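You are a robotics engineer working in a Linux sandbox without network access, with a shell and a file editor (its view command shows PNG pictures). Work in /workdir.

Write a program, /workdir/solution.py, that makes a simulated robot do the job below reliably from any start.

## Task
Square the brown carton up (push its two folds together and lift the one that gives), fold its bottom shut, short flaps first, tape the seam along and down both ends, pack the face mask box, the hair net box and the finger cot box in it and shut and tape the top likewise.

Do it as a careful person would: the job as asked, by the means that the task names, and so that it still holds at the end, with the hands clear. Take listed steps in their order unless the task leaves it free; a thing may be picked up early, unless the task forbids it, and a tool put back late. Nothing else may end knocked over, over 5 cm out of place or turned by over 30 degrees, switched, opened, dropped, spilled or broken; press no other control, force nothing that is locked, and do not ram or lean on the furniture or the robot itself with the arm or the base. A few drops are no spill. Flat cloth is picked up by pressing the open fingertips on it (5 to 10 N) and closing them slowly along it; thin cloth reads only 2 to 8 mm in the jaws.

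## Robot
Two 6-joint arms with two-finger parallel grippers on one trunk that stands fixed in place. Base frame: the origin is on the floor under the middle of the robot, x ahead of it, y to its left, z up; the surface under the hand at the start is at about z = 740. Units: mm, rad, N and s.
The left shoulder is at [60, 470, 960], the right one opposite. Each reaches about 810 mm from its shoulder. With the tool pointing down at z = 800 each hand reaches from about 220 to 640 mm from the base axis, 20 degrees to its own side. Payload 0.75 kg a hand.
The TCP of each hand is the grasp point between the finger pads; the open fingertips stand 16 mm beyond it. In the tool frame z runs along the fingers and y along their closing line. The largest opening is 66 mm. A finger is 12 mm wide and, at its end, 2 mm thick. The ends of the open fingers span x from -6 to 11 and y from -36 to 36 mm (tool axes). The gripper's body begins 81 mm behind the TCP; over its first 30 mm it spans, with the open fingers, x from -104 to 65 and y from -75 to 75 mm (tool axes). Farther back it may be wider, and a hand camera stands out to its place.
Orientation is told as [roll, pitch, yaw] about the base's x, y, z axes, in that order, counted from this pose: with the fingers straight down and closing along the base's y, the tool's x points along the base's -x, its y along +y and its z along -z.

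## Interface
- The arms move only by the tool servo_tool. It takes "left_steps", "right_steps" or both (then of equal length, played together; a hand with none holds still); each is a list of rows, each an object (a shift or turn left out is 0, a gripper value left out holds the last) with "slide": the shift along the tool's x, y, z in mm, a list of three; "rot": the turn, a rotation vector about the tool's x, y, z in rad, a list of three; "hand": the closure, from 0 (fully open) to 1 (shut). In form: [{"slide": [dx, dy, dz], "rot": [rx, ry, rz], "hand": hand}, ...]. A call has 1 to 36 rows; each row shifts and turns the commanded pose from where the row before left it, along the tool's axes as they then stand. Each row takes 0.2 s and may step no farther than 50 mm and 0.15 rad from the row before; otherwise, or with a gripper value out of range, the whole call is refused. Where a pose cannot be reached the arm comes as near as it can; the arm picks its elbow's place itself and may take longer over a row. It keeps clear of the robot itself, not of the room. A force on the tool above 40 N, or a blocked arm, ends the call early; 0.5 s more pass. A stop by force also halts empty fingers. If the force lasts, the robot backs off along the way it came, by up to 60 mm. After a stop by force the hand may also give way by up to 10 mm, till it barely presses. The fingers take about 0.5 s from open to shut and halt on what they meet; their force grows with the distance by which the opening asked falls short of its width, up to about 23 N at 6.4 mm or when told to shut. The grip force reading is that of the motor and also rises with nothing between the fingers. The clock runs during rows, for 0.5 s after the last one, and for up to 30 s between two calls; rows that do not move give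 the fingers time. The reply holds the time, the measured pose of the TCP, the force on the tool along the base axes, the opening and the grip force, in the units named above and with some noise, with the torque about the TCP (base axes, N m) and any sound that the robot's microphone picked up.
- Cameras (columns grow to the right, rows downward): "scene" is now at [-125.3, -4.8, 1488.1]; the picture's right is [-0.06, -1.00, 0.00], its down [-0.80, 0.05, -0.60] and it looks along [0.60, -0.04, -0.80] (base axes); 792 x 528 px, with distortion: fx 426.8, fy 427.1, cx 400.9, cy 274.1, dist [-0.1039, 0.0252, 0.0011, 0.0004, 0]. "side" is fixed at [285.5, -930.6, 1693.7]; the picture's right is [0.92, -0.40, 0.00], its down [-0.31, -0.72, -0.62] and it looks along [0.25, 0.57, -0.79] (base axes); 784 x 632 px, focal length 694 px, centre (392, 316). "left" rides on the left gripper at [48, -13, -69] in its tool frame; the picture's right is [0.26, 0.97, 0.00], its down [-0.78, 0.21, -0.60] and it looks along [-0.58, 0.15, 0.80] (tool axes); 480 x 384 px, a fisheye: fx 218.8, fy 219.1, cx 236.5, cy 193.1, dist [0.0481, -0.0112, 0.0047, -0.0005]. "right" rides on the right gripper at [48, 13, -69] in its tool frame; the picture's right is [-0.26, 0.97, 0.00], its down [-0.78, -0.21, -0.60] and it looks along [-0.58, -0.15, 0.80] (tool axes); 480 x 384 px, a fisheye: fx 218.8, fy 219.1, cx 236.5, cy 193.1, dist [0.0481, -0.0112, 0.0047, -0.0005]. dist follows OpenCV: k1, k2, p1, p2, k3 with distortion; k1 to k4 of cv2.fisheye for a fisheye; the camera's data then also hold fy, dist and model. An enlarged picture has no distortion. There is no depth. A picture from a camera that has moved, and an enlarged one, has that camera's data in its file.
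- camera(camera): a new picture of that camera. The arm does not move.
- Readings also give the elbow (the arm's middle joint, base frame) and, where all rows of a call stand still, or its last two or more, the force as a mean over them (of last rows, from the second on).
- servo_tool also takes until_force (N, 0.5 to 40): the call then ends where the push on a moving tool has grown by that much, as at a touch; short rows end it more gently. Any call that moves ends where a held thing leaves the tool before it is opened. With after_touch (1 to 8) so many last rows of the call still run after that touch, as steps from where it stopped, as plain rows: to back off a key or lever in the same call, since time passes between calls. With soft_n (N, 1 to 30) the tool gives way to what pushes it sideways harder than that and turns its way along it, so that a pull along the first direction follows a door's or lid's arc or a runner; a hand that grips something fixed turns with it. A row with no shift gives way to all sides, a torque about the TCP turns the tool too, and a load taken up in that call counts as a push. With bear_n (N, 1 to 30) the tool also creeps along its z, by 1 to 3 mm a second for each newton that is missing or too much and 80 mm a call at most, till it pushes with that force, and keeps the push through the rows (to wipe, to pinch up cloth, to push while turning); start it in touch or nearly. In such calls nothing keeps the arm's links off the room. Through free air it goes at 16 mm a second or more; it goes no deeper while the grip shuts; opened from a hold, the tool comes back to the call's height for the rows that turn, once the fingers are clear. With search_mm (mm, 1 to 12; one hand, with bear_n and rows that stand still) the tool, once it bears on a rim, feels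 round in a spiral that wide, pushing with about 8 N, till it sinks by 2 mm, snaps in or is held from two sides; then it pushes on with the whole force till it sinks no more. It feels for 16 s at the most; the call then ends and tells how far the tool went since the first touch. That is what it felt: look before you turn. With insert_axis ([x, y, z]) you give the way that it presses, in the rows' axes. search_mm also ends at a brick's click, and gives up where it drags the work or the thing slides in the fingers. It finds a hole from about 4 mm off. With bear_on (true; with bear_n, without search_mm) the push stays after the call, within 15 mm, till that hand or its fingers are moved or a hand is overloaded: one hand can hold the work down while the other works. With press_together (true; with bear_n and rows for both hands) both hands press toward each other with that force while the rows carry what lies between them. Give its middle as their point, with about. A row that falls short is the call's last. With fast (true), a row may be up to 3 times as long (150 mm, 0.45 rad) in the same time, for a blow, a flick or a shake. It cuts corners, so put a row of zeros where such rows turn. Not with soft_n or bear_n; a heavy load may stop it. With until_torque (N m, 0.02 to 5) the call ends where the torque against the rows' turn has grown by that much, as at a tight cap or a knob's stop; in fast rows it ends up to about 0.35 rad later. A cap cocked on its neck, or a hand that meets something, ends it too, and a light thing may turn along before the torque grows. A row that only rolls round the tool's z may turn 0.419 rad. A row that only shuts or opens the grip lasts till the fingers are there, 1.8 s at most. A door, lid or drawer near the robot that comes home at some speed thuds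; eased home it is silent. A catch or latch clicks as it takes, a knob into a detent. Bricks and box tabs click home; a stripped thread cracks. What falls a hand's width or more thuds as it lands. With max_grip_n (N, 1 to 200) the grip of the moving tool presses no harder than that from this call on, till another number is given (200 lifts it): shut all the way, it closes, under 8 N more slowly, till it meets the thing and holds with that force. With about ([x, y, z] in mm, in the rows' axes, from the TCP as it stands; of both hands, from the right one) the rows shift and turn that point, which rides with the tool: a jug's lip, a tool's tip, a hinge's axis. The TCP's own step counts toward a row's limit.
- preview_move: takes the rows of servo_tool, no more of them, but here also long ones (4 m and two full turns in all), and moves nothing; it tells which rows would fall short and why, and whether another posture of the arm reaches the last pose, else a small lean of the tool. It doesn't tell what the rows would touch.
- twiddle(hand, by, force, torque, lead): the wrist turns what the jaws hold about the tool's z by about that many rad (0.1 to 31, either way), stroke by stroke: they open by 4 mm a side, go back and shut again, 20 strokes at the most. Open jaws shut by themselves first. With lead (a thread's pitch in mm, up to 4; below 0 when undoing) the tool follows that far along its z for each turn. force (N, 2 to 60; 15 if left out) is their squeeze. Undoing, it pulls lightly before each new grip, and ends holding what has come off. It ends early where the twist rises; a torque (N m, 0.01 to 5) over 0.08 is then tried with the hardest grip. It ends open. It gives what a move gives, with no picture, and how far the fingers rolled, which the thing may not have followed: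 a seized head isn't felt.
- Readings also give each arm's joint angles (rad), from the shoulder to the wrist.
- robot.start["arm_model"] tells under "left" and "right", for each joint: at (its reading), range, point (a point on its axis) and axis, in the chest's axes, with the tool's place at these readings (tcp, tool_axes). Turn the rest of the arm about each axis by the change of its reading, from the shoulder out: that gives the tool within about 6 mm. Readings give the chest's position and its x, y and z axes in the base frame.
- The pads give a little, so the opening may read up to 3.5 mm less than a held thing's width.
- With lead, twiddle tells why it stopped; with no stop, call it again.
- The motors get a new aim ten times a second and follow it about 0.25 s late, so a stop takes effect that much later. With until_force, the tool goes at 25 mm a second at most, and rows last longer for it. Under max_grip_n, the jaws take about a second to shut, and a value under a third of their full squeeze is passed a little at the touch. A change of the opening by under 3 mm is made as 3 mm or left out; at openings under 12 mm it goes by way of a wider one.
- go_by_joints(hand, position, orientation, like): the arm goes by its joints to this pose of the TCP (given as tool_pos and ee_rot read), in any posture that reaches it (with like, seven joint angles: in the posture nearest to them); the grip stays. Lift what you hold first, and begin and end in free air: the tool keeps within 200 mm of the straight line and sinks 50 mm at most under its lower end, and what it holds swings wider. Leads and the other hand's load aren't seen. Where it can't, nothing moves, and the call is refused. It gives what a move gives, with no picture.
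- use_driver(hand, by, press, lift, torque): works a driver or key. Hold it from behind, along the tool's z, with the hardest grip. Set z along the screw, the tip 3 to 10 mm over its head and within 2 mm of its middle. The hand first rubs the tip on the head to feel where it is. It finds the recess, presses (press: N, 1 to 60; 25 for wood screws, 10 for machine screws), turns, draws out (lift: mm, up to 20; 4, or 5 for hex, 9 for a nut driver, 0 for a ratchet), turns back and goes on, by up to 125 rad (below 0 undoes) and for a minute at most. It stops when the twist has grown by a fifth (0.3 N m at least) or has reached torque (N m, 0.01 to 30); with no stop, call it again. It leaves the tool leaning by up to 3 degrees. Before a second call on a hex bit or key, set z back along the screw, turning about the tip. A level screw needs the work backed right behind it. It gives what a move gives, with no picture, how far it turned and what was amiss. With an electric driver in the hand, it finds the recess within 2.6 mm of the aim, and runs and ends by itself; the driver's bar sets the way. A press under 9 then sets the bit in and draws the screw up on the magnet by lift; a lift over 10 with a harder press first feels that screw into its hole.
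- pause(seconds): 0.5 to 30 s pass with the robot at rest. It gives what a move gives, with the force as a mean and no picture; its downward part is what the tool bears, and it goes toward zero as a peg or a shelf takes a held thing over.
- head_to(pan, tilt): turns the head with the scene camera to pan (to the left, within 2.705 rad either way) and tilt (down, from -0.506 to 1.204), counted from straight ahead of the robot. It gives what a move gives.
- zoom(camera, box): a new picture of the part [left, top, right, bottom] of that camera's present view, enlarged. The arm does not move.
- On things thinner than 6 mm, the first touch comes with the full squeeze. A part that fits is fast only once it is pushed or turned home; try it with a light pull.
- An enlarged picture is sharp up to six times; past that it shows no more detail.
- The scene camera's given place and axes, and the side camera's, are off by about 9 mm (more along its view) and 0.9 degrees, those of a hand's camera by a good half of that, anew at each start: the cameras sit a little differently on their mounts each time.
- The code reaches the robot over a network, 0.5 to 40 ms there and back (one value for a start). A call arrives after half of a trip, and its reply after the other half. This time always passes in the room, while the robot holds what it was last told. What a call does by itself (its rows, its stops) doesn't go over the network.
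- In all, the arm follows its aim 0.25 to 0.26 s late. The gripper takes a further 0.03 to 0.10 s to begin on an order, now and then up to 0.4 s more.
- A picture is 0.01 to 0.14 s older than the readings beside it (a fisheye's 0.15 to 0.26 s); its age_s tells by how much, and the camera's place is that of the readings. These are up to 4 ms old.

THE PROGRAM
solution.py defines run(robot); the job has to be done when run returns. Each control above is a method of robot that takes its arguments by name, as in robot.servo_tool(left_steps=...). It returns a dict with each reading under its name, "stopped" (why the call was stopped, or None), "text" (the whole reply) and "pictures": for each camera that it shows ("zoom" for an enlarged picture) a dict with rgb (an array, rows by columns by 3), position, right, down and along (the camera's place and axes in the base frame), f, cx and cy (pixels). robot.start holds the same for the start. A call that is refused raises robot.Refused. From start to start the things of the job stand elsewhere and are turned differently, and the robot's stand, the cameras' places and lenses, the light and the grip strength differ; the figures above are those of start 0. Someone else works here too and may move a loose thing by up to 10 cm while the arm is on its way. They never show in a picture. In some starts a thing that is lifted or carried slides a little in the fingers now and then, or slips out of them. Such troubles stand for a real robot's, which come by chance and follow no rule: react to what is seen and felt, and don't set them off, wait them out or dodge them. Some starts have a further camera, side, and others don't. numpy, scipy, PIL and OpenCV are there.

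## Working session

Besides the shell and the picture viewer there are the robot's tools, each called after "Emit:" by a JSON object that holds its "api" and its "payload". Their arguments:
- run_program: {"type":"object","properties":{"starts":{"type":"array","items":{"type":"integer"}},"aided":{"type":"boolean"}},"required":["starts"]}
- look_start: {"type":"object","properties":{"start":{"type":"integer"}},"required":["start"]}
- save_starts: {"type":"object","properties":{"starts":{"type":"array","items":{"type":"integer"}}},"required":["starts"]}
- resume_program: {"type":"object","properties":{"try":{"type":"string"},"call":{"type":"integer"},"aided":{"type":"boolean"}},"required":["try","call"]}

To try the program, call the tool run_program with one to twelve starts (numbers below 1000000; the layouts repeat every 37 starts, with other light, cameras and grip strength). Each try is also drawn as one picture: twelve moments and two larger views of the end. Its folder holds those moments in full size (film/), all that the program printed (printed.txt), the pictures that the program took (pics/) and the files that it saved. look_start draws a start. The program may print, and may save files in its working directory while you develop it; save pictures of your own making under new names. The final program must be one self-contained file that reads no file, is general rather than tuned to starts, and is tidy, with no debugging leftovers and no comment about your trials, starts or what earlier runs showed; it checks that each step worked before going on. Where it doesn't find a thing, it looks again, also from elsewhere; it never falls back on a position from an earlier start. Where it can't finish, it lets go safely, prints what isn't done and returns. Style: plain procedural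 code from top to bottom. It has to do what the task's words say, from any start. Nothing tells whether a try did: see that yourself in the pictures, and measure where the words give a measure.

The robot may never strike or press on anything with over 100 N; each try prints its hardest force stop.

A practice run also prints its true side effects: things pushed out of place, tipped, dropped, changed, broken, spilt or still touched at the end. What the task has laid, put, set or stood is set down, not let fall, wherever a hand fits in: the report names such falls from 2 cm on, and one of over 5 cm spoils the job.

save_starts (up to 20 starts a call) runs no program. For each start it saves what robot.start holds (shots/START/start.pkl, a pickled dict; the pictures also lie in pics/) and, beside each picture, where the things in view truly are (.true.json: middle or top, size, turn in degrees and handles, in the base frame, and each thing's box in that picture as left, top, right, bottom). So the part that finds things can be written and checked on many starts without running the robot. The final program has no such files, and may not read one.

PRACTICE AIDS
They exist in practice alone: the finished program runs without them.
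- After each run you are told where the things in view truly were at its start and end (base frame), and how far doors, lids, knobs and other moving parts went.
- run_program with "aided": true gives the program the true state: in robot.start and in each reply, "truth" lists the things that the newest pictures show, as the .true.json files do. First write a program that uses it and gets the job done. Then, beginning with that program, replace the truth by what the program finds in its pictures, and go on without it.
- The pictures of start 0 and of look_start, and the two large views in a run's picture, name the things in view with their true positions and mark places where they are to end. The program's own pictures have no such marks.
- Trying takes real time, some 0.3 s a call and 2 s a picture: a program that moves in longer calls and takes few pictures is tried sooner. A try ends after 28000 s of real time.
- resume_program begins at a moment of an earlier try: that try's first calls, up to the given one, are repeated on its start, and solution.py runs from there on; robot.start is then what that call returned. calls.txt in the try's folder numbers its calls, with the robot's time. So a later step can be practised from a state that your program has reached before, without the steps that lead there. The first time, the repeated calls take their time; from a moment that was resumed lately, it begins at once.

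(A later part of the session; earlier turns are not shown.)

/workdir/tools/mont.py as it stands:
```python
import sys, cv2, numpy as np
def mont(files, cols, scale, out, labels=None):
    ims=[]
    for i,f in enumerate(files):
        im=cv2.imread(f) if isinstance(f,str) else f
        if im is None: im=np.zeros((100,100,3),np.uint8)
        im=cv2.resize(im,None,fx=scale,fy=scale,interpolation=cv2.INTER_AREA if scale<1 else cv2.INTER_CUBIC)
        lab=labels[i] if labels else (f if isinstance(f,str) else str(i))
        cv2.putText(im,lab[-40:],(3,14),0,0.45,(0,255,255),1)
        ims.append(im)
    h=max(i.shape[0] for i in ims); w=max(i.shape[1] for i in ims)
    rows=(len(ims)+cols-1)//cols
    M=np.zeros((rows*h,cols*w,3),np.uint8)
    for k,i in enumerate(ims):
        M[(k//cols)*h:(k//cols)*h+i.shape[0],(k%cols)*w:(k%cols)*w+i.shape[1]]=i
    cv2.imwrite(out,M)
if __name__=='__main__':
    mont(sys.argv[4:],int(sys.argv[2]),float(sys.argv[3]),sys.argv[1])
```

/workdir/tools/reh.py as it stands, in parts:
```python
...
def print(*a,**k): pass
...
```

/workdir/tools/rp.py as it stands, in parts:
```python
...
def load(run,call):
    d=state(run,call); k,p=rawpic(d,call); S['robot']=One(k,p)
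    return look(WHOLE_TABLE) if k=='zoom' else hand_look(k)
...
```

Emit:
{"api": "run_program", "payload": {"starts": [163,165,166], "aided": true}}

```text
start 163: the program ran to its end; ended at 376 s after 209 calls; force stops 1, the hardest at 42 N; side effects: none; picture: runs/104_start163/film.png
truly, at the start (base frame, mm): brown carton middle [456.0, -118.0, 742.0], turned -78.0 degrees; face mask box middle [566.0, 208.0, 765.0], turned -91.0 degrees; brown carton inside top [412.0, -127.0, 828.0], turned -78.0 degrees; hair net box middle [478.0, 209.0, 763.0], turned -91.0 degrees; finger cot box middle [392.0, 211.0, 761.0], turned -91.0 degrees; order tray middle [478.0, 209.0, 745.0], turned -91.0 degrees; brown carton left bottom flap middle [361.0, -102.0, 749.0], turned to 0.0 degrees (shut 90.0, open 0.0); brown carton front bottom flap middle [364.0, -137.0, 742.0], turned to 0.0 degrees (shut 90.0, open 0.0); brown carton left wall middle [449.0, -84.0, 749.0], turned to 2.0 degrees (shut 90.0, open 0.0); brown carton back bottom flap middle [398.0, -304.0, 752.0], turned to 0.0 degrees (shut 90.0, open 0.0); brown carton left top flap middle [537.0, -66.0, 749.0], turned to 0.0 degrees (shut 90.0, open 0.0); brown carton back wall middle [490.0, -285.0, 752.0], turned to 178.0 degrees (shut 90.0, open 0.0); brown carton right bottom flap middle [409.0, -337.0, 745.0], turned to -0.0 degrees (shut 90.0, open 0.0); brown carton front top flap middle [548.0, -99.0, 742.0], turned to 0.0 degrees (shut 90.0, open 0.0); brown carton back top flap middle [582.0, -266.0, 752.0], turned to 0.0 degrees (shut 90.0, open 0.0); brown carton right top flap middle [585.0, -301.0, 745.0], turned to -0.0 degrees (shut 90.0, open 0.0)
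truly, at the end (base frame, mm): brown carton middle [507.0, -110.0, 742.0], turned -81.0 degrees; face mask box middle [566.0, 208.0, 765.0], turned -91.0 degrees; brown carton inside top [463.0, -117.0, 828.0], turned -81.0 degrees; hair net box middle [478.0, 209.0, 763.0], turned -91.0 degrees; finger cot box middle [392.0, 211.0, 761.0], turned -91.0 degrees; red tape gun middle [453.0, -487.0, 769.0], turned 16.0 degrees; brown carton right bottom flap middle [449.0, -325.0, 757.0], turned to 0.2 degrees (shut 90.0, open 0.0); brown carton back bottom flap middle [440.0, -290.0, 776.0], turned to 0.0 degrees (shut 90.0, open 0.0)
truly, parts that move: brown carton left bottom flap turns from 90 (shut) to 0 (open) degrees: 0 at the start, 0 to 0.1 on the way, 0.1 at the end; brown carton front bottom flap turns from 90 (shut) to 0 (open) degrees: 0 at the start, 0 to 0.5 on the way, 0.4 at the end; brown carton left wall turns from 90 (shut) to 0 (open) degrees: 2 at the start, 2 to 67.2 on the way, 10.3 at the end; brown carton back bottom flap turns from 90 (shut) to 0 (open) degrees: 0 at the start, 0 to 0 on the way, 0 at the end; brown carton left top flap turns from 90 (shut) to 0 (open) degrees: 0 at the start, 0 to 0.1 on the way, 0.1 at the end; brown carton back wall turns from 90 (shut) to 0 (open) degrees: 178 at the start, 112.8 to 178 on the way, 169.7 at the end; brown carton right bottom flap turns from 90 (shut) to 0 (open) degrees: -0 at the start, -0 to 0.2 on the way, 0.2 at the end; brown carton front top flap turns from 90 (shut) to 0 (open) degrees: 0 at the start, 0 to 1 on the way, 0.5 at the end
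Once more, because a move was stopped: stopped in row 6 (left hand): the force on the tool passed its limit at 42 N (the readings are from after the stop); the commanded pose is now the measured one
Once more, because the carton cannot be seen
Once more, because the carton cannot be seen
Stopped, because the carton cannot be seen
Not done: squaring the carton up, standing it bottom up, folding its bottom shut, taping its bottom, turning it upright, packing the face mask box, packing the hair net box, packing the finger cot box, folding its top shut, taping its top, taking the hands away

start 165: the program ran to its end; ended at 1520 s after 906 calls; force stops 0; side effects: none; picture: runs/104_start165/film.png
truly, at the start (base frame, mm): brown carton middle [389.0, -265.0, 742.0], turned -75.0 degrees; face mask box middle [463.0, -45.0, 765.0], turned -177.0 degrees; brown carton inside top [346.0, -277.0, 828.0], turned -75.0 degrees; hair net box middle [458.0, 43.0, 763.0], turned -177.0 degrees; finger cot box middle [453.0, 129.0, 761.0], turned -177.0 degrees; order tray middle [458.0, 43.0, 745.0], turned -177.0 degrees; brown carton left bottom flap middle [293.0, -255.0, 749.0], turned to 0.0 degrees (shut 90.0, open 0.0); brown carton left wall middle [379.0, -231.0, 749.0], turned to 2.0 degrees (shut 90.0, open 0.0); brown carton front bottom flap middle [298.0, -290.0, 742.0], turned to 0.0 degrees (shut 90.0, open 0.0); brown carton left top flap middle [466.0, -207.0, 749.0], turned to 0.0 degrees (shut 90.0, open 0.0); brown carton back bottom flap middle [343.0, -454.0, 752.0], turned to 0.0 degrees (shut 90.0, open 0.0); brown carton back wall middle [434.0, -429.0, 752.0], turned to 178.0 degrees (shut 90.0, open 0.0); brown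 carton front top flap middle [479.0, -240.0, 742.0], turned to 0.0 degrees (shut 90.0, open 0.0); brown carton right bottom flap middle [356.0, -486.0, 745.0], turned to -0.0 degrees (shut 90.0, open 0.0); brown carton right wall middle [443.0, -463.0, 745.0], turned to 2.0 degrees (shut 90.0, open 0.0); brown carton back top flap middle [524.0, -404.0, 752.0], turned to 0.0 degrees (shut 90.0, open 0.0)
truly, at the end (base frame, mm): brown carton middle [444.0, -243.0, 792.0], turned -71.0 degrees; face mask box middle [347.0, -220.0, 768.0], turned 109.0 degrees; brown carton inside top [362.0, -272.0, 748.0], turned -71.0 degrees; hair net box middle [347.0, -222.0, 808.0], turned 109.0 degrees; finger cot box middle [384.0, -333.0, 764.0], turned -70.0 degrees; brown carton right top flap middle [388.0, -350.0, 839.0], turned to 89.9 degrees (shut 90.0, open 0.0); red tape gun middle [405.0, -670.0, 769.0], turned 19.0 degrees; brown carton right wall middle [403.0, -390.0, 792.0], turned to 87.7 degrees (shut 90.0, open 0.0); brown carton back top flap middle [323.0, -292.0, 843.0], turned to 90.2 degrees (shut 90.0, open 0.0); brown carton back wall middle [282.0, -306.0, 792.0], turned to 92.3 degrees (shut 90.0, open 0.0); brown carton front top flap middle [403.0, -257.0, 843.0], turned to 90.2 degrees (shut 90.0, open 0.0); brown carton right bottom flap middle [388.0, -350.0, 745.0], turned to 89.7 degrees (shut 90.0, open 0.0); brown carton back bottom flap middle [323.0, -292.0, 742.0], turned to 90.0 degrees (shut 90.0, open 0.0); brown carton left top flap middle [339.0, -200.0, 839.0], turned to 89.9 degrees (shut 90.0, open 0.0)
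truly, parts that move: brown carton left bottom flap turns from 90 (shut) to 0 (open) degrees: 0 at the start, 0 to 99.3 on the way, 89.7 at the end; brown carton left wall turns from 90 (shut) to 0 (open) degrees: 2 at the start, 2 to 115.7 on the way, 87.7 at the end; brown carton front bottom flap turns from 90 (shut) to 0 (open) degrees: 0 at the start, -1.5 to 90.3 on the way, 90 at the end; brown carton left top flap turns from 90 (shut) to 0 (open) degrees: 0 at the start, -0.3 to 94.5 on the way, 89.9 at the end; brown carton back bottom flap turns from 90 (shut) to 0 (open) degrees: 0 at the start, -1.3 to 90.3 on the way, 90 at the end; brown carton back wall turns from 90 (shut) to 0 (open) degrees: 178 at the start, 64.3 to 178 on the way, 92.3 at the end; brown carton front top flap turns from 90 (shut) to 0 (open) degrees: 0 at the start, -2.2 to 90.3 on the way, 90.2 at the end; brown carton right bottom flap turns from 90 (shut) to 0 (open) degrees: -0 at the start, -0 to 111.3 on the way, 89.7 at the end
Once more, because the tape does not lie along the seam and down both ends
Once more, because the tape does not lie along the seam and down both ends
The carton is packed and taped shut.

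start 166: the program ran to its end; ended at 1204 s after 739 calls; force stops 0; side effects: none; picture: runs/104_start166/film.png
truly, at the start (base frame, mm): brown carton middle [408.0, -122.0, 742.0], turned -78.0 degrees; face mask box middle [378.0, 185.0, 765.0], turned 84.0 degrees; brown carton inside top [364.0, -132.0, 828.0], turned -78.0 degrees; hair net box middle [465.0, 177.0, 763.0], turned 84.0 degrees; finger cot box middle [551.0, 168.0, 761.0], turned 84.0 degrees; brown carton front bottom flap middle [316.0, -142.0, 742.0], turned to 0.0 degrees (shut 90.0, open 0.0); brown carton back bottom flap middle [352.0, -308.0, 752.0], turned to 0.0 degrees (shut 90.0, open 0.0); brown carton back wall middle [443.0, -289.0, 752.0], turned to 178.0 degrees (shut 90.0, open 0.0); brown carton left bottom flap middle [313.0, -107.0, 749.0], turned to 0.0 degrees (shut 90.0, open 0.0); brown carton left wall middle [401.0, -88.0, 749.0], turned to 2.0 degrees (shut 90.0, open 0.0); brown carton front top flap middle [500.0, -103.0, 742.0], turned to 0.0 degrees (shut 90.0, open 0.0); brown carton back top flap middle [535.0, -269.0, 752.0], turned to 0.0 degrees (shut 90.0, open 0.0); brown carton left top flap middle [489.0, -69.0, 749.0], turned to 0.0 degrees (shut 90.0, open 0.0); order tray middle [465.0, 177.0, 745.0], turned 84.0 degrees; red tape gun middle [450.0, -474.0, 769.0], turned 6.0 degrees
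truly, at the end (base frame, mm): brown carton middle [459.0, -157.0, 792.0], turned -68.0 degrees; face mask box middle [361.0, -143.0, 768.0], turned 113.0 degrees; brown carton inside top [379.0, -190.0, 748.0], turned -68.0 degrees; hair net box middle [361.0, -145.0, 808.0], turned 112.0 degrees; finger cot box middle [404.0, -251.0, 764.0], turned -68.0 degrees; red tape gun middle [442.0, -479.0, 769.0], turned 6.0 degrees; brown carton right top flap middle [409.0, -266.0, 839.0], turned to 89.9 degrees (shut 90.0, open 0.0); brown carton right wall middle [427.0, -306.0, 792.0], turned to 87.7 degrees (shut 90.0, open 0.0); brown carton back top flap middle [341.0, -213.0, 843.0], turned to 90.2 degrees (shut 90.0, open 0.0); brown carton back wall middle [301.0, -229.0, 792.0], turned to 92.3 degrees (shut 90.0, open 0.0)
truly, parts that move: brown carton front bottom flap turns from 90 (shut) to 0 (open) degrees: 0 at the start, -1.5 to 90.3 on the way, 90 at the end; brown carton back bottom flap turns from 90 (shut) to 0 (open) degrees: 0 at the start, -1.5 to 90.3 on the way, 90 at the end; brown carton back wall turns from 90 (shut) to 0 (open) degrees: 178 at the start, 65.6 to 178 on the way, 92.3 at the end; brown carton left bottom flap turns from 90 (shut) to 0 (open) degrees: 0 at the start, 0 to 101.2 on the way, 89.7 at the end; brown carton left wall turns from 90 (shut) to 0 (open) degrees: 2 at the start, 2 to 114.4 on the way, 87.7 at the end; brown carton front top flap turns from 90 (shut) to 0 (open) degrees: 0 at the start, -0.6 to 90.3 on the way, 90.2 at the end; brown carton back top flap turns from 90 (shut) to 0 (open) degrees: 0 at the start, -0.5 to 90.3 on the way, 90.2 at the end; brown carton left top flap turns from 90 (shut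) to 0 (open) degrees: 0 at the start, 0 to 97 on the way, 89.9 at the end
The carton is packed and taped shut.
```

```bash
cd /workdir; grep -n "" runs/104_start163/notes.txt | sed -n 1,80p | cut -c1-220 | tail -45
```

```text
16:84 SEEN carton [513 -152 281 0] bad0.02 d0.3
17:84 PLAN square [510 -150 -80 85] cost0.32 [1. 1. 1. 0.8 1. 1. 1. 0.9]
18:PLAN gap 21 bend 0.25
19:86 SEEN carton [513 -152 281 0] bad0.02 d0.3
20:123 SEEN carton [513 -152 281 0] bad0.02 d0.3
21:123 CAL 30 / 30 rms0.47 scene [-6.4 -5.7 -1.4 0.2 -0.6 0.8] L [-2.3 -0.1 -0.9 6.6 1.6 1.3] R [-0. -0.4 0.3 -1. -0.6 4.6]
22:125 SEEN tape gun [488 -469 17] bad0.22 d0.6 err[6. -1.]
23:127 SEEN face mask box [569 205 -91 3 0 0] bad0.02 d0.8 err[3. -3.]
24:129 SEEN hair net box [480 206 89 3 0 0] bad0.02 d0.7 err[2. -3.]
25:131 SEEN finger cot box [394 208 -91 3 0 0] bad0.02 d0.7 err[2. -3.]
26:132 SEEN tray [478 209 88] bad0.34 d3.0
27:133 PLAN work [375 -195 -65] cost0.01 [1 1 1]
28:135 SEEN carton [513 -152 281 0] bad0.02 d0.3
29:135 PLAN square [510 -150 -80 85] cost0.32 [1. 1. 1. 0.7 1. 1. 1. 0.9]
30:PLAN gap 21 bend 0.25
31:135 PLAN gun [480 -580 20] cost0.07 [1. 1. 1. 1.]
32:135 MARK 1
33:137 SEEN carton [513 -152 281 0] bad0.01 d0.3
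34:137 PLAN square [510 -150 -80 85] cost0.32 [1. 1. 1. 0.7 1. 1. 1. 0.9]
35:PLAN gap 21 bend 0.25
36:139 SEEN carton [513 -152 281 0] bad0.02 d0.3
37:143 SEEN carton [513 -152 281 0] bad0.02 d0.3 c[510 -149 747] yaw-79 sh2 B0/-0/-/0 T0/-0/0/0
38:146 touch 1.3 c[510 -149 747] yaw-79 sh2 B0/-0/-/0 T0/-0/0/0
39:153 pressed z9.2 c[509 -144 747] yaw-79 sh2 B0/-0/0/0 T0/-0/0/0 | l p[477 64 756] e[4 4 0] r0.4 F[-6 19 6] w0 | r p[549 -319 772] e[1 5 2] r0.7 F[8 -14 3] w66
40:154 lifted c[506 -146 753] yaw-80 sh5 B0/-0/0/0 T0/-0/0/0 | l p[476 62 757] e[4 1 1] r0.5 F[-4 17 6] w0 | r p[545 -321 783] e[-4 3 -5] r1.1 F[1 -13 -3] w66
41:155 arc 20 3 c[504 -145 768] yaw-80 sh17 B0/-0/0/0 T0/-0/0/0 | l p[475 60 757] e[3 0 1] r0.6 F[-2 12 4] w0 | r p[542 -317 815] e[-5 -3 -10] r1.6 F[1 -10 -3] w66
42:156 arc 35 7 c[503 -137 788] yaw-79 sh32 B0/-0/0/0 T0/-0/0/0 | l p[475 60 757] e[3 0 1] r0.5 F[-1 8 2] w0 | r p[540 -300 855] e[-3 -6 -10] r1.5 F[2 -8 -1] w66
43:157 arc 60 23 c[513 -150 814] yaw-81 sh49 B0/-0/0/0 T0/-0/0/0 | l p[492 32 756] e[12 18 0] r1.7 F[-10 16 8] w0 | r p[542 -295 907] e[0 -6 -8] r1.3 F[1 -2 -3] w66
44:STOP 158 stopped in row 6 (left hand): the force on the tool passed its limit at 42 N (the readings are from after the stop); the commanded pose is now the measured one
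45:158 AGAIN a move was stopped: stopped in row 6 (left hand): the force on the tool passed its limit at 42 N (the readings are from after the stop); the commanded pose is now the measured one
46:166 SEEN carton [523 -197 279 0] bad0.56 d0.4
47:170 SEEN carton wide [523 -197 279 0] bad0.57 d0.4
48:173 SEEN carton left [530 -217 281 0] bad0.44 d3.1 c[520 -193 759] yaw-81 sh10 B0/0/0/0 T0/-/-/-
49:175 SEEN carton right [520 -224 278 0] bad0.51 d2.1 c[520 -193 759] yaw-81 sh10 B0/0/0/0 T0/0/0/0
50:175 AGAIN the carton cannot be seen
51:181 SEEN carton [523 -197 279 0] bad0.56 d0.4
52:185 SEEN carton wide [523 -197 279 0] bad0.57 d0.4
53:188 SEEN carton left [531 -217 281 0] bad0.42 d2.9 c[520 -193 759] yaw-81 sh10 B0/0/0/0 T0/-/-/-
54:190 SEEN carton right [520 -223 278 0] bad0.50 d2.0 c[520 -193 759] yaw-81 sh10 B0/0/0/0 T0/0/0/0
55:190 AGAIN the carton cannot be seen
56:196 SEEN carton [523 -197 279 0] bad0.57 d0.4
57:200 SEEN carton wide [523 -197 279 0] bad0.57 d0.4
58:203 SEEN carton left [529 -217 281 0] bad0.43 d2.6 c[520 -193 759] yaw-81 sh10 B0/0/0/0 T0/-/-/-
59:205 SEEN carton right [519 -224 278 0] bad0.50 d1.9 c[520 -193 759] yaw-81 sh10 B0/0/0/0 T0/0/0/0
60:205 FAILED the carton cannot be seen
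```

```bash
cd /workdir && cat dev/f.py
```

```text
# ---------------------------------------------------------------- finding things

WHOLE_TABLE = vec(*[(x, y, z) for x in (170, 720) for y in (-800, 420) for z in (TABLE, TABLE + 60)])
BOXES = {'face mask': vec(115, 52, 42), 'hair net': vec(105, 50, 38), 'finger cot': vec(90, 46, 34)}


def level(d):
    return np.column_stack([d, np.cross(Z, d), Z])


def carton_solids(c, e, across, shear, upper, lower):
    """Walls and flaps round a middle. The flaps' angles go left, right, front, back; the upper ones lie toward e x across."""
    up, d, solids = np.cross(e, across), e * cos(shear) + across * sin(shear), []
    walls = ((-d, -e * 120, 85, 47), (d, e * 120, 85, 47), (e, -d * 85, 120, 51), (-e, d * 85, 120, 51))
    for (along, mid, length, half), *folds in zip(walls, upper, lower):
        out = np.cross(along, up)
        mid = c + mid + out * 1.75
        solids.append(corners(slab(mid, [along, up, out], (length, half, 1.75))))
        for end, deg in zip((up, -up), folds):
            flap = end * cos(deg) - out * sin(deg)
            face = end * sin(deg) + out * cos(deg)
            solids.append(corners(slab(mid + end * half + flap * 43, [along, flap, face], (length - 3, 43, 1.75))))
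    return solids


def lying_solids(x, y, yaw, shear=2, creased=0):
    return carton_solids(vec(x, y, TABLE + 3.5 + 85 * sin(shear)), heading(yaw), Z, shear, (creased, 0, 0, 0), (0, 0, 0, 0))


def standing_solids(z, x, y, yaw, shear, *upper):
    """The carton with its middle at the height z, standing on its flaps or on its shut bottom."""
    return carton_solids(vec(x, y, z), heading(yaw), heading(yaw + 90), shear, upper, [90 * (z == UPRIGHT)] * 4)


def gun_solids(hub, axes):
    roll = vec(*[(55 * cos(d), 55 * sin(d), w) for d in range(0, 360, 15) for w in (-24, 25)])
    handle = vec(*[(u, -27 + v * i, w * j) for u in (-187, -57) for v, w in ((12, 12), (8, 16)) for i in (-1, 1) for j in (-1, 1)])
    return [hub + P @ axes.T for P in (roll, handle)]


def gun_covers(hub, axes):
    """The run of tape from the roll to the roller, and the side plate; they hide parts of the roll."""
    strand = vec(*[(u, v, w) for u, v in ((44, 32), (97, -60), (105, -30)) for w in (-24, 25)])
    plate = vec(*[(u, v, w) for u, v in ((-69, 12), (36, 12), (115, -58), (104, -69), (-69, -44)) for w in (-29, -26)])
    return [hub + P @ axes.T for P in (strand, plate)]


def box_block(name, x, y, yaw, foot=4, pitch=0, roll=0):
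    half, axes = size_of(name) / 2, level(heading(yaw)) @ turn(Y, pitch) @ turn(X, roll)
    return slab((x, y, TABLE + foot + half[2]), axes.T, half)


def tray_block(x, y, yaw):
    return upright((x, y, TABLE + 5.5), heading(yaw), (85, 145, 5.5))


def card_in(pic):
    return np.maximum(tinted(pic, 'card') - tinted(pic, 'tape'), 0)


def gun_in(pic):
    return cv2.morphologyEx(tinted(pic, 'red', 'tape'), cv2.MORPH_CLOSE, np.ones((7, 7)))


def tray_in(pic):
    return np.maximum(np.float32(pic['light'] < 0.55), tinted(pic, *BOXES))


def box_in(pic, name, z=TABLE + 40):
    """The hull of the largest patch of a box's colour, bridging its white labels; the box is at about the height z."""
    near = on_level(pic, pixels(*pic['hue'].shape), z)[..., 0] < 740
    colour = cv2.morphologyEx(np.uint8((tinted(pic, name) > 0.4) & near), cv2.MORPH_OPEN, np.ones((2, 2)))
    pieces = cv2.connectedComponents(colour)[1]
    colour *= np.bincount(pieces.ravel())[pieces] > 0.01 * colour.sum()
    gap = int(np.clip(22 * pic['f'] / (pic['position'][2] - z), 3, 70))
    count, patch = cv2.connectedComponents(cv2.dilate(colour, np.ones((gap, gap))))
    mask = np.zeros(colour.shape, np.float32)
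    if count > 1:
        cv2.fillConvexPoly(mask, cv2.convexHull(cv2.findNonZero(colour * (patch == np.bincount(patch[colour > 0]).argmax()))), 1)
    return mask


def around(solids, mm):
    return np.vstack([P + vec(i, j, 0) * mm for P in solids for i in (-1, 1) for j in (-1, 1)])


def viewpoints(hand, c, count):
    """Joint angles, as unlike each other as can be, from which a hand's camera looks at a point of the table."""
    other = HANDS[hand == 'left']
    rng, there, found = np.random.default_rng(len(S['place'])), balls(other, S['q'][other]), [S['q'][hand]]
    for _ in range(4000):
        camera = c + unit(rng.normal(0, 1, 3) + Z * 1.3 + homeward(hand, c) * 0.4) * rng.uniform(330, 480)
        R = frame(c - camera, y=rng.normal(0, 1, 3)) @ turn(Y, 12)
        q = arm_joints(hand, camera - R @ vec(48, 0, -69), R)
        if margin(q) > 0.15 and q[2] < 2.3 and q[4] > 0.3 and abs(q[3]) < 1.5 and abs(q[5]) < 2.2:
            if camera[2] > TABLE + 240 and camera[0] > 200 and clearance(balls(hand, q), there) > 60:
                found.append(q)
    found, chosen = np.array(found), [S['q'][hand]]
    for _ in range(count):
        chosen.append(found[np.linalg.norm((found[:, None] - chosen) * vec(2, 2, 2, 1.5, 2, 0.7), axis=2).min(1).argmax()])
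    way = [chosen.pop(0)]
    while chosen:
        way.append(chosen.pop(int(np.argmin([np.abs(q - way[-1]).max() for q in chosen]))))
    return way[1:]


def locate(name, solids, seen_in, spread=(), rest=(), covers=lambda x: [], free=HANDS, hand=None, most=0.35):
    """Fits solids(x), where x begins with a place and a turn on the table, to a picture of a thing. It looks where the thing last was,
    then over the whole table with the free hands out of the way, then with their cameras."""
    known = name in S['place']
    x0 = np.r_[S['place'].get(name, (420, -150, 0)), rest]
    for eye in [hand] * known + ['wide'] + list(free):
        if eye == 'wide':
            park(*free)
            hand, known, pic = None, False, look(WHOLE_TABLE)
        elif eye and not known:
            travel(eye, viewpoints(eye, vec(*x0[:2], TABLE), 1)[0], rest=3)
        if eye != 'wide':
            pic = hand_look(eye) if eye else look(around(solids(x0), 110))
        x = x0
        for most_turn, step, border in [(24, 8, 25)] if known else [(180, 20, 120), (180, 12, 50), (180, 6, 25)]:
            x = seek(pic, seen_in(pic), lambda x: drawn(pic, solids(x)), x, np.mean(solids(x0)[0][:, 2]),
                     range(-most_turn, most_turn + 1, step))
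            if eye not in HANDS:
                pic = look(around(solids(x), border))
        x, weight, bad = fit(pic, seen_in(pic), lambda x: drawn(pic, solids(x)), x, (20, 20, 6, *spread),
                             covers=lambda x: drawn(pic, covers(x)))
        doubt = np.sqrt(np.diag(np.linalg.inv(weight + np.diag(vec(20, 20, 6, *spread) ** -2)))); seen_note(name, eye, pic, solids(x), seen_in, x, bad, doubt)
        if bad < most and doubt[:2].max() < 4:
            S['place'][name], S['picture'] = x[:3], pic
            return x
    raise Failed('the %s cannot be seen' % name)


def find_flat(**options):
    """The middle and the long direction of the flat carton; its short upper wall lies at the near end of that direction."""
    new = 'carton' not in S['place']
    depth, most = (1, 0.4) if S['scene'].any() else (15, 0.7)
    x = locate('carton', lambda x: lying_solids(*x[:3]) + S['head']['along'] * x[3], card_in, (depth,), (0,), most=most, **options)
    c, e = vec(*x[:2], TABLE), heading(x[2])
    if new:
        across = np.outer(np.r_[60:130:4, -130:-60:4], np.cross(Z, e))[:, None]
        slots = [sampled(S['picture'], S['picture']['light'], c + Z * 12 + across + np.outer(np.arange(-20, 21) + s, e)) for s in (-35, 35)]
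        dips = [np.mean(np.median(slot, 1) - slot.min(1)) for slot in slots]
        if dips[1] > dips[0]:
            S['place']['carton'] = x[:3] + Z * 180
            return find_flat(**options)
    S['things']['carton'] = upright(c, e, (207, 137, 14))
    return c, e


def find_tube():
    """The middle and the long direction of the lying tube, and the angle of its short walls to the table."""
    x = locate('carton', lambda x: lying_solids(*x), card_in, (8, 12), (85, 42))
    c, e = vec(*x[:2], TABLE + 3.5 + 85 * sin(x[3])), heading(x[2])
    S['things']['carton'] = upright(c, e, (125 + 85 * abs(cos(x[3])), 137, 90))
    return c, e, x[3]


def find_standing(z, flaps, **options):
    """The middle and the long direction of the standing carton, the angle between its walls, and how far its flaps are folded."""
    x = locate('carton', lambda x: standing_solids(z, *x), card_in, (5, 8, 8, 4, 4), (88, *flaps), most=0.5, **options)
    return vec(*x[:2], z), heading(x[2]), x[3], x[4:]


def lying_gun(place):
    """The hub and the axes of the gun as it lies on its side plate; they point to the nose, away from the roller and up."""
    return vec(*place[:2], TABLE + 29), level(heading(place[2]))


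def standing_gun(place):
    """The hub and the axes of the gun as it may stand after a fall, on its roll and the end of its handle."""
    return vec(*place[:2], TABLE + 55), level(heading(place[2])) @ turn(Y, -22) @ turn(X, -90)


def gun_blocks(place):
    hub, u, v = lying_gun(place)[0], heading(place[2]), heading(place[2] + 90)
    return {'gun': upright(hub, u, (52, 52, 27)), 'gun handle': upright(hub - u * 120 - v * 27, u, (67, 12, 17)),
            'gun nose': upright(hub + u * 85 - v * 42, u, (32, 27, 27))}


def find_gun(most=0.6, **options):
    """The hub of the lying gun and the direction from its handle to its nose."""
    x = locate('tape gun', lambda x: gun_solids(*lying_gun(x)), gun_in,
               covers=lambda x: gun_covers(*lying_gun(x))[:1], most=most, **options)
    S['things'].update(gun_blocks(x))
    return lying_gun(x)[0], heading(x[2])


def find_box(name, **options):
    """The middle and the long direction of a box; one that has fallen may lie higher and tilted."""
    spread = (12, 8, 8) if name in S['fallen'] else (1, 0.5, 0.5)
    x = locate(name + ' box', lambda x: [corners(box_block(name, *x))], lambda pic: box_in(pic, name),
               spread, (4, 0, 0), most=0.5, **options)
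    S['things'][name] = box_block(name, *x)
    return S['things'][name][0], heading(x[2])


def find_things():
    """Notes where the gun, the boxes and their tray are."""
    find_gun()
    boxes = [find_box(name) for name in BOXES]
    x = np.r_[np.mean([b[0] for b in boxes], 0)[:2], azimuth(boxes[1][1])]
    pic = look(around([corners(tray_block(*x))], 50))
    fitted, _, bad = fit(pic, tray_in(pic), lambda x: drawn(pic, [corners(tray_block(*x))]), x, (25, 25, 8), (48, 24, 12, 6)); seen_note('tray', None, pic, [corners(tray_block(*fitted))], tray_in, fitted, bad, fitted - x)
    S['things']['tray'] = tray_block(*(fitted if bad < 0.5 else x))
    S['things'].pop('clutter', None)


def hovering(at, find, hover, hand=None, free=HANDS, within=7):
    """Brings the hands over a thing that was just found, again if it has been moved meanwhile. A named hand's camera has the last word."""
    for _ in range(5):
        hover(*at)
        before, stood, at = at, np.hstack(list(S['q'].values())), find(free=free, hand=hand)
        if np.linalg.norm(at[0] - before[0]) + 100 * np.linalg.norm(at[1] - before[1]) < (20 if hand else within):
            if np.any(stood != np.hstack(list(S['q'].values()))):
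                hover(*before)
            return at if hand else before
    raise Failed('a thing does not stay where it is')
```

```bash
cd /workdir && cat tools/rp.py | head -60; python3 - <<'E'
import pickle
L=pickle.load(open('/workdir/runs/104_start163/log.pkl','rb'))
print(type(L), len(L))
print(type(L[0]) if isinstance(L,list) else L.keys())
E
sed -n 150,162p runs/104_start163/calls.txt | cut -c1-300
```

```text
"""offline replay of pictures: exec this, then load(run, call) -> developed picture, with S as it was"""
import pickle,glob,json,os,sys,time
src=''.join(open('/workdir/dev/%s.py'%f).read() for f in ('base','v','f','cal','dbg','s1','s2','s3','s4')); exec(src)
exec(open('/workdir/tools/mont.py').read().split("if __name__")[0])
np.set_printoptions(suppress=True,linewidth=200,precision=2)
log_reply=lambda r:None
LOGS={}
def rundir(run): return glob.glob('/workdir/runs/'+run)[0] if glob.glob('/workdir/runs/'+run) else glob.glob('/workdir/runs/'+run+'*')[0]
def state(run,call):
    d=rundir(run)
    if d not in LOGS: LOGS[d]=[(l[0],pickle.loads(l[2])) for l in pickle.load(open(d+'/log.pkl','rb'))]
    for r,s in LOGS[d]:
        if 'left_tool_pos' in r: last=r
        if 'truth' in r: tr=r['truth']
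        if s['n']==call: break
    S.clear(); S.update(pickle.loads(pickle.dumps(s))); S['last']=last
    try: S['truth']=tr
    except NameError: pass
    return d
def rawpic(d,call):
    C=[int(l.split()[0]) for l in open(d+'/calls.txt') if l.split()[-1] in ('zoom','camera')]; f=sorted(glob.glob(d+'/pics/*.png'),key=lambda f:int(f.split('/')[-1].split('_')[0]))[C.index(call)-len(C)]; p=json.load(open(f[:-3]+'json')); p['rgb']=cv2.imread(f)[:,:,::-1].copy()
    for k in ('position','right','down','along'): p[k]=np.array(p[k],float)
    return f.split('_')[-1][:-4],p
class One:
    def __init__(s,k,p): s.r={'pictures':{k:p}}
    def zoom(s,**k): return s.r
    def camera(s,**k): return s.r
def load(run,call):
    d=state(run,call); k,p=rawpic(d,call); S['robot']=One(k,p)
    return look(WHOLE_TABLE) if k=='zoom' else hand_look(k)
def show(ims,cols=3,w=560,names=None):
    mont([cv2.resize(i,(w,int(w*i.shape[0]/i.shape[1])),interpolation=cv2.INTER_AREA) for i in ims],cols,1,'/workdir/view/m.png',names or ['']*len(ims))
<class 'list'> 209
<class 'tuple'>
150 267.5 s servo_tool
151 268.5 s servo_tool
152 269.4 s servo_tool
153 270.6 s servo_tool
154 272.5 s servo_tool
155 274.3 s servo_tool
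156 276.1 s servo_tool
157 277.8 s servo_tool
158 279.5 s servo_tool
159 280.6 s servo_tool
160 282.2 s servo_tool
161 286.3 s servo_tool
162 287.1 s go_by_joints
```

```bash
cd /workdir && sed -n 1,330p dev/base.py
```

```text
import math
from contextlib import suppress
import numpy as np
import cv2
from scipy.spatial.transform import Rotation
from scipy.optimize import least_squares
from scipy.sparse.csgraph import shortest_path

S = {}
HANDS = ('left', 'right')
SIDE = {'left': 1.0, 'right': -1.0}
DOWN = np.diag([-1.0, 1.0, -1.0])
X, Y, Z = np.eye(3)
NOTHING = np.zeros(3)
TABLE, UPRIGHT, BOTTOM_UP = 740.0, 793.0, 876.0
LIMITS = np.array([[-3.054, 3.054], [-1.815, 1.221], [0.035, 2.82], [-3.054, 3.054], [-1.832, 2.199], [-3.054, 3.054]])
GIVE = np.array([0.0, 2.6, 3.0, 12.0, 11.0, 12.0]) / 1000
SOFT = np.array([11.5, 3.5, 5.0, 12.0, 10.0, 20.0]) / 1000
DRAG = np.array([1.5, 6.0, 5.0, 1.5, 1.5, 3.0]) / 1000


class Failed(Exception):
    pass


# ---------------------------------------------------------------- geometry

def vec(*a):
    return np.array(a, float)


def cos(deg):
    return math.cos(math.radians(deg))


def sin(deg):
    return math.sin(math.radians(deg))


def heading(deg):
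    return vec(cos(deg), sin(deg), 0)


def azimuth(v):
    return math.degrees(math.atan2(v[1], v[0]))


def unit(v):
    v = np.asarray(v, float)
    return v / np.linalg.norm(v)


def rotm(v):
    return cv2.Rodrigues(np.asarray(v, float))[0]


def rotv(R):
    return Rotation.from_matrix(R).as_rotvec()


def turn(axis, deg):
    return rotm(unit(axis) * math.radians(deg))


def frame(z, y=None, x=None):
    """Tool axes with the fingers along z, and y or x as near to the given direction as can be."""
    z = unit(z)
    x = unit(np.cross(y, z)) if y is not None else unit(x - z * np.dot(x, z))
    return np.column_stack([x, np.cross(z, x), z])


def lean(n, deg):
    """Tool axes leaning back toward the level direction n, with the jaws closing across it and the camera below."""
    return frame(-n * sin(deg) - Z * cos(deg), x=n * cos(deg) - Z * sin(deg))


def shifted(pose, d):
    return pose[0] + d, pose[1]


def backed(pose, mm):
    return shifted(pose, -pose[1][:, 2] * mm)


def homeward(hand, p):
    """The level direction from p to a shoulder."""
    return unit(vec(60 - p[0], 470 * SIDE[hand] - p[1], 0))


def reaching(hand, p, deg):
    """The pose with the fingertips at p and the hand leaning back toward its shoulder."""
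    return tip(p, lean(homeward(hand, p), deg))


def in_line(hand, p, y):
    """The pose with the fingertips at p, closing along y, and in the arm's upright plane, so that the forearm need not roll."""
    at = p, None
    for _ in range(2):
        z = np.cross(y, np.cross(Z, homeward(hand, at[0])))
        at = tip(p, frame(-z * np.sign(z[2]), y=y))
    return at


def slab(centre, axes, half):
    """A block: its middle, its three axes as rows and its half sizes."""
    return np.asarray(centre, float), np.asarray(axes, float), np.asarray(half, float)


def upright(centre, d, half):
    return slab(centre, [d, np.cross(Z, d), Z], half)


def between(a, b, t):
    return a[0] + (b[0] - a[0]) * t, a[1] @ rotm(rotv(a[1].T @ b[1]) * t)


def rows_needed(a, b, step, spin):
    return max(1, math.ceil(max(np.linalg.norm(b[0] - a[0]) / step, np.linalg.norm(rotv(a[1].T @ b[1])) / spin) - 1e-6))


def tip(p, R, off=(2.5, 0, 16)):
    """The pose that puts a point of the tool, by default the fingertips' middle, at p."""
    return np.asarray(p, float) - R @ np.array(off, float), R


# ---------------------------------------------------------------- the arms' kinematics

def arm_points(hand, q):
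    """Shoulder, elbow, wrist, TCP, tool axes and joint axes for six joint angles."""
    s = -SIDE[hand]
    shoulder = vec(60, 470 * SIDE[hand], 960)
    upper = rotm(Z * s * q[0]) @ rotm(Y * q[1])
    elbow = shoulder + upper @ vec(59.55, 0, 300)
    fore = upper @ rotm(Y * (q[2] - math.pi / 2))
    wrist = elbow + fore[:, 0] * 300
    bent = fore @ rotm(X * s * q[3]) @ rotm(Y * q[4])
    R = bent @ rotm(X * s * q[5])
    tool = np.column_stack([-R[:, 2], R[:, 1], R[:, 0]])
    axes = np.array([Z * s, upper[:, 1], upper[:, 1], fore[:, 0] * s, bent[:, 1], bent[:, 0] * s])
    return shoulder, elbow, wrist, wrist + 199.8 * tool[:, 2], tool, axes


def tool_at(hand, q):
    return arm_points(hand, q)[3:5]


def arm_joints(hand, p, R, like=None):
    """Joint angles for a pose, with the elbow up and the wrist nearest to like; None if out of reach."""
    s = -SIDE[hand]
    w = p - 199.8 * R[:, 2] - vec(60, 470 * SIDE[hand], 960)
    az, r = math.atan2(w[1], w[0]), math.hypot(w[0], w[1])
    d, a = np.linalg.norm(w), 305.85
    if not 60 < d < a + 300:
        return None
    q1 = math.atan2(r, w[2]) - math.acos((a * a + d * d - 300 ** 2) / (2 * a * d)) - 0.19595
    q2 = math.pi - math.acos((a * a + 300 ** 2 - d * d) / (2 * a * 300)) + 0.19595
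    M = (rotm(Z * az) @ rotm(Y * (q1 + q2 - math.pi / 2))).T @ np.column_stack([R[:, 2], R[:, 1], -R[:, 0]])
    q4 = math.acos(np.clip(M[0, 0], -1, 1))
    both = [vec(s * az, q1, q2, s * math.atan2(k * M[1, 0], -k * M[2, 0]), k * q4, s * math.atan2(k * M[0, 1], k * M[0, 2]))
            for k in (1, -1)]
    q = both[0] if like is None else min(both, key=lambda q: np.abs(q - like).sum())
    if like is not None and q4 < 0.03 and abs(like[4]) < 1:
        q[3:] = like[3], q[4] * math.cos(q[3] - like[3]), like[5] + (q[3] + q[5] - like[3] - like[5] + math.pi) % (2 * math.pi) - math.pi
    return q


def margin(q):
    """How far, in rad, the joints are from their limits and the arm from its full stretch."""
    return -9.0 if q is None else min((q - LIMITS[:, 0]).min(), (LIMITS[:, 1] - q).min(), q[2] - 0.25)


def in_reach(hand, pose):
    """The pose, leant toward the shoulder about the tool's working point, by 15 degrees at most, if the arm needs that to get there."""
    p, R = pose
    point = p + R @ S['point'][hand]
    for _ in range(50):
        q = arm_joints(hand, p, R)
        if q is not None and q[2] > 0.48 and q[1] < 1.16:
            break
        M = turn(np.cross(p - 199.8 * R[:, 2] - point, vec(60, 470 * SIDE[hand], 960) - point), 0.3)
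        p, R = point + M @ (p - point), M @ R
    return p, R


def easy(hand, pose):
    """The joint angles for a pose with the least twist in the wrist."""
    both = [arm_joints(hand, *in_reach(hand, pose), vec(0, 0, 0, 0, k * 9, 0)) for k in (1, -1)]
    if both[0] is None:
        raise Failed('the %s hand cannot reach %s' % (hand, np.round(pose[0])))
    return min(both, key=lambda q: abs(q[3]) + abs(q[5]) + 9 * (margin(q) < 0))


def slack(hand, poses):
    """The least margin along a row of poses, also from a straight wrist, and the joint angles, for the better wrist posture."""
    best, poses = (-9.0, []), [in_reach(hand, pose) for pose in poses]
    for k in (9, -9):
        way = [vec(0, 0, 0, 0, k, 0)]
        for pose in poses:
            way.append(arm_joints(hand, *pose, way[-1]))
            if way[-1] is None:
                return best
        way = np.unwrap(way[1:], axis=0)
        bend = way[:, 4] * np.exp(1j * way[:, 3])
        least = min(*map(margin, way), np.abs(np.linspace(bend, np.r_[bend[1:], bend[-1]], 9)).min())
        if least > best[0]:
            best = (least, way)
    return best


def sag(hand, q):
    """How far the soft joints give under the weight of the arm and its load."""
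    shoulder, elbow, wrist, p, R, axes = arm_points(hand, q)
    mass, centre = S['load'][hand]
    weights = [(0.8, shoulder * 0.3 + elbow * 0.7, 1), (0.73, elbow * 0.45 + wrist * 0.55, 2), (0.12, wrist + R[:, 2] * 45, 4),
               (0.6, p + R @ vec(-10, 0, -100), 5), (mass, p + R @ centre, 5)]
    torque = np.zeros(6)
    for m, c, last in weights:
        arms = c - np.array([shoulder, shoulder, elbow, wrist, wrist, wrist])
        torque[:last + 1] += (m * 0.00981 * (arms[:, 0] * axes[:, 1] - arms[:, 1] * axes[:, 0]))[:last + 1]
    return GIVE * torque


def strain(hand, q, push):
    """How far beyond its place the arm must be aimed for the fingertips to push with a force."""
    shoulder, elbow, wrist, p, R, axes = arm_points(hand, q)
    arms = p + R @ S['point'][hand] - np.array([shoulder, shoulder, elbow, wrist, wrist, wrist])
    return SOFT * (np.cross(arms, push) * axes).sum(1) / 1000


# ---------------------------------------------------------------- readings and motion

def take(reply):
    if 'left_tool_pos' in reply:
        S['last'] = reply
    S['heard'] += reply.get('heard', '').split(', ')
    log_reply(reply)
    return reply


def read_pose(hand):
    r = S['last']
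    return np.array(r[hand + '_tool_pos'], float), Rotation.from_euler('xyz', r[hand + '_ee_rot']).as_matrix() @ DOWN


def joints(hand):
    """The true joint angles: the readings with their calibrated offsets."""
    return np.delete(np.array(S['last'][hand + '_joint angles'], float), 2) + S['bias'][hand]


def pose(hand):
    return tool_at(hand, joints(hand))


def width(hand):
    return S['last'][hand + '_grip_width']


def aim(hand):
    return tool_at(hand, S['q'][hand])


def lag(hand):
    """How far a hand's working point is behind its aim."""
    (p, R), (p2, R2) = pose(hand), aim(hand)
    return p2 - p + (R2 - R) @ S['point'][hand]


def resync(*hands):
    """Takes the arms' present places as their aims, as the servo does after a stop."""
    for h in hands:
        S['q'][h], S['sent'][h], S['lead'][h], S['push'][h] = joints(h), read_pose(h), np.zeros(6), np.zeros(3)


def begin(robot):
    S.update(robot=robot, last=robot.start, heard=[], things=dict(FIXED, clutter=CLUTTER), loose=set(HANDS),
             scene=np.zeros(6), fallen=set())
    for key in ('q', 'sent', 'lead', 'push', 'bias', 'mount', 'load', 'point', 'held', 'white', 'place', 'size', 'packed'):
        S[key] = {}
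    for h in HANDS:
        S['bias'][h], S['mount'][h] = np.zeros(6), np.zeros(6)
        unload(h)
        resync(h)


def holding(hand):
    return len(S['held'][hand]) > 0


def unload(hand):
    S['load'][hand], S['point'][hand], S['held'][hand] = (0.0, np.zeros(3)), Z * 16, np.zeros((0, 4))


def check_hands():
    """Notes a thing that has slipped out of a hand, and where it may have fallen."""
    for h in filter(holding, HANDS):
        go(h, aim(h), grip=0, rest=5)
        if width(h) < 15:
            unload(h)
            S['fallen'].add(S['carried'])
            S['place'][S['carried'] + ' box' * (S['carried'] in BOXES)] = pose(h)[0] * (1, 1, 0)


def jump(hand, q):
    """Goes by the joints to true joint angles, which also ties the servo's aim to ours."""
    order = q - S['bias'][hand] - sag(hand, q)
    p, R = tool_at(hand, order)
    rpy = Rotation.from_matrix(R @ DOWN).as_euler('xyz')
    reply = take(S['robot'].go_by_joints(hand=hand, position=p.tolist(), orientation=rpy.tolist(), like=np.insert(order, 2, 0).tolist()))
    resync(*HANDS if reply['stopped'] else [hand])
    if reply['stopped']:
        raise Failed('a move was stopped: ' + reply['stopped'])
    S['q'][hand], S['sent'][hand], S['loose'] = arm_joints(hand, *tool_at(hand, q), joints(hand)), (p, R), S['loose'] - {hand}


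def drive(ways, grip=None, push=None, **options):
    """Plays equally long lists of true joint angles, allowing for offsets, sag and friction."""
    orders = {}
    for h, way in ways.items():
        orders[h] = [S['sent'][h]]
        pushes = np.linspace(S['push'][h], (push or {}).get(h, S['push'][h]), len(way) + 1)[1:]
        for q, S['push'][h] in zip(way, pushes):
            change = q - S['q'][h]
            limit = np.maximum(DRAG, np.abs(S['lead'][h]) - 0.2 * np.abs(change).max())
            S['lead'][h], S['q'][h] = np.clip(S['lead'][h] + 2 * change, -limit, limit), q
            orders[h].append(tool_at(h, q - S['bias'][h] - sag(h, q) + strain(h, q, S['push'][h]) + S['lead'][h]))
    rows = {h: [] for h in ways}
    for k in range(len(next(iter(ways.values())))):
        n = max(rows_needed(o[k], o[k + 1], 49, 0.148) for o in orders.values())
        for h, o in orders.items():
            for i in range(n):
```

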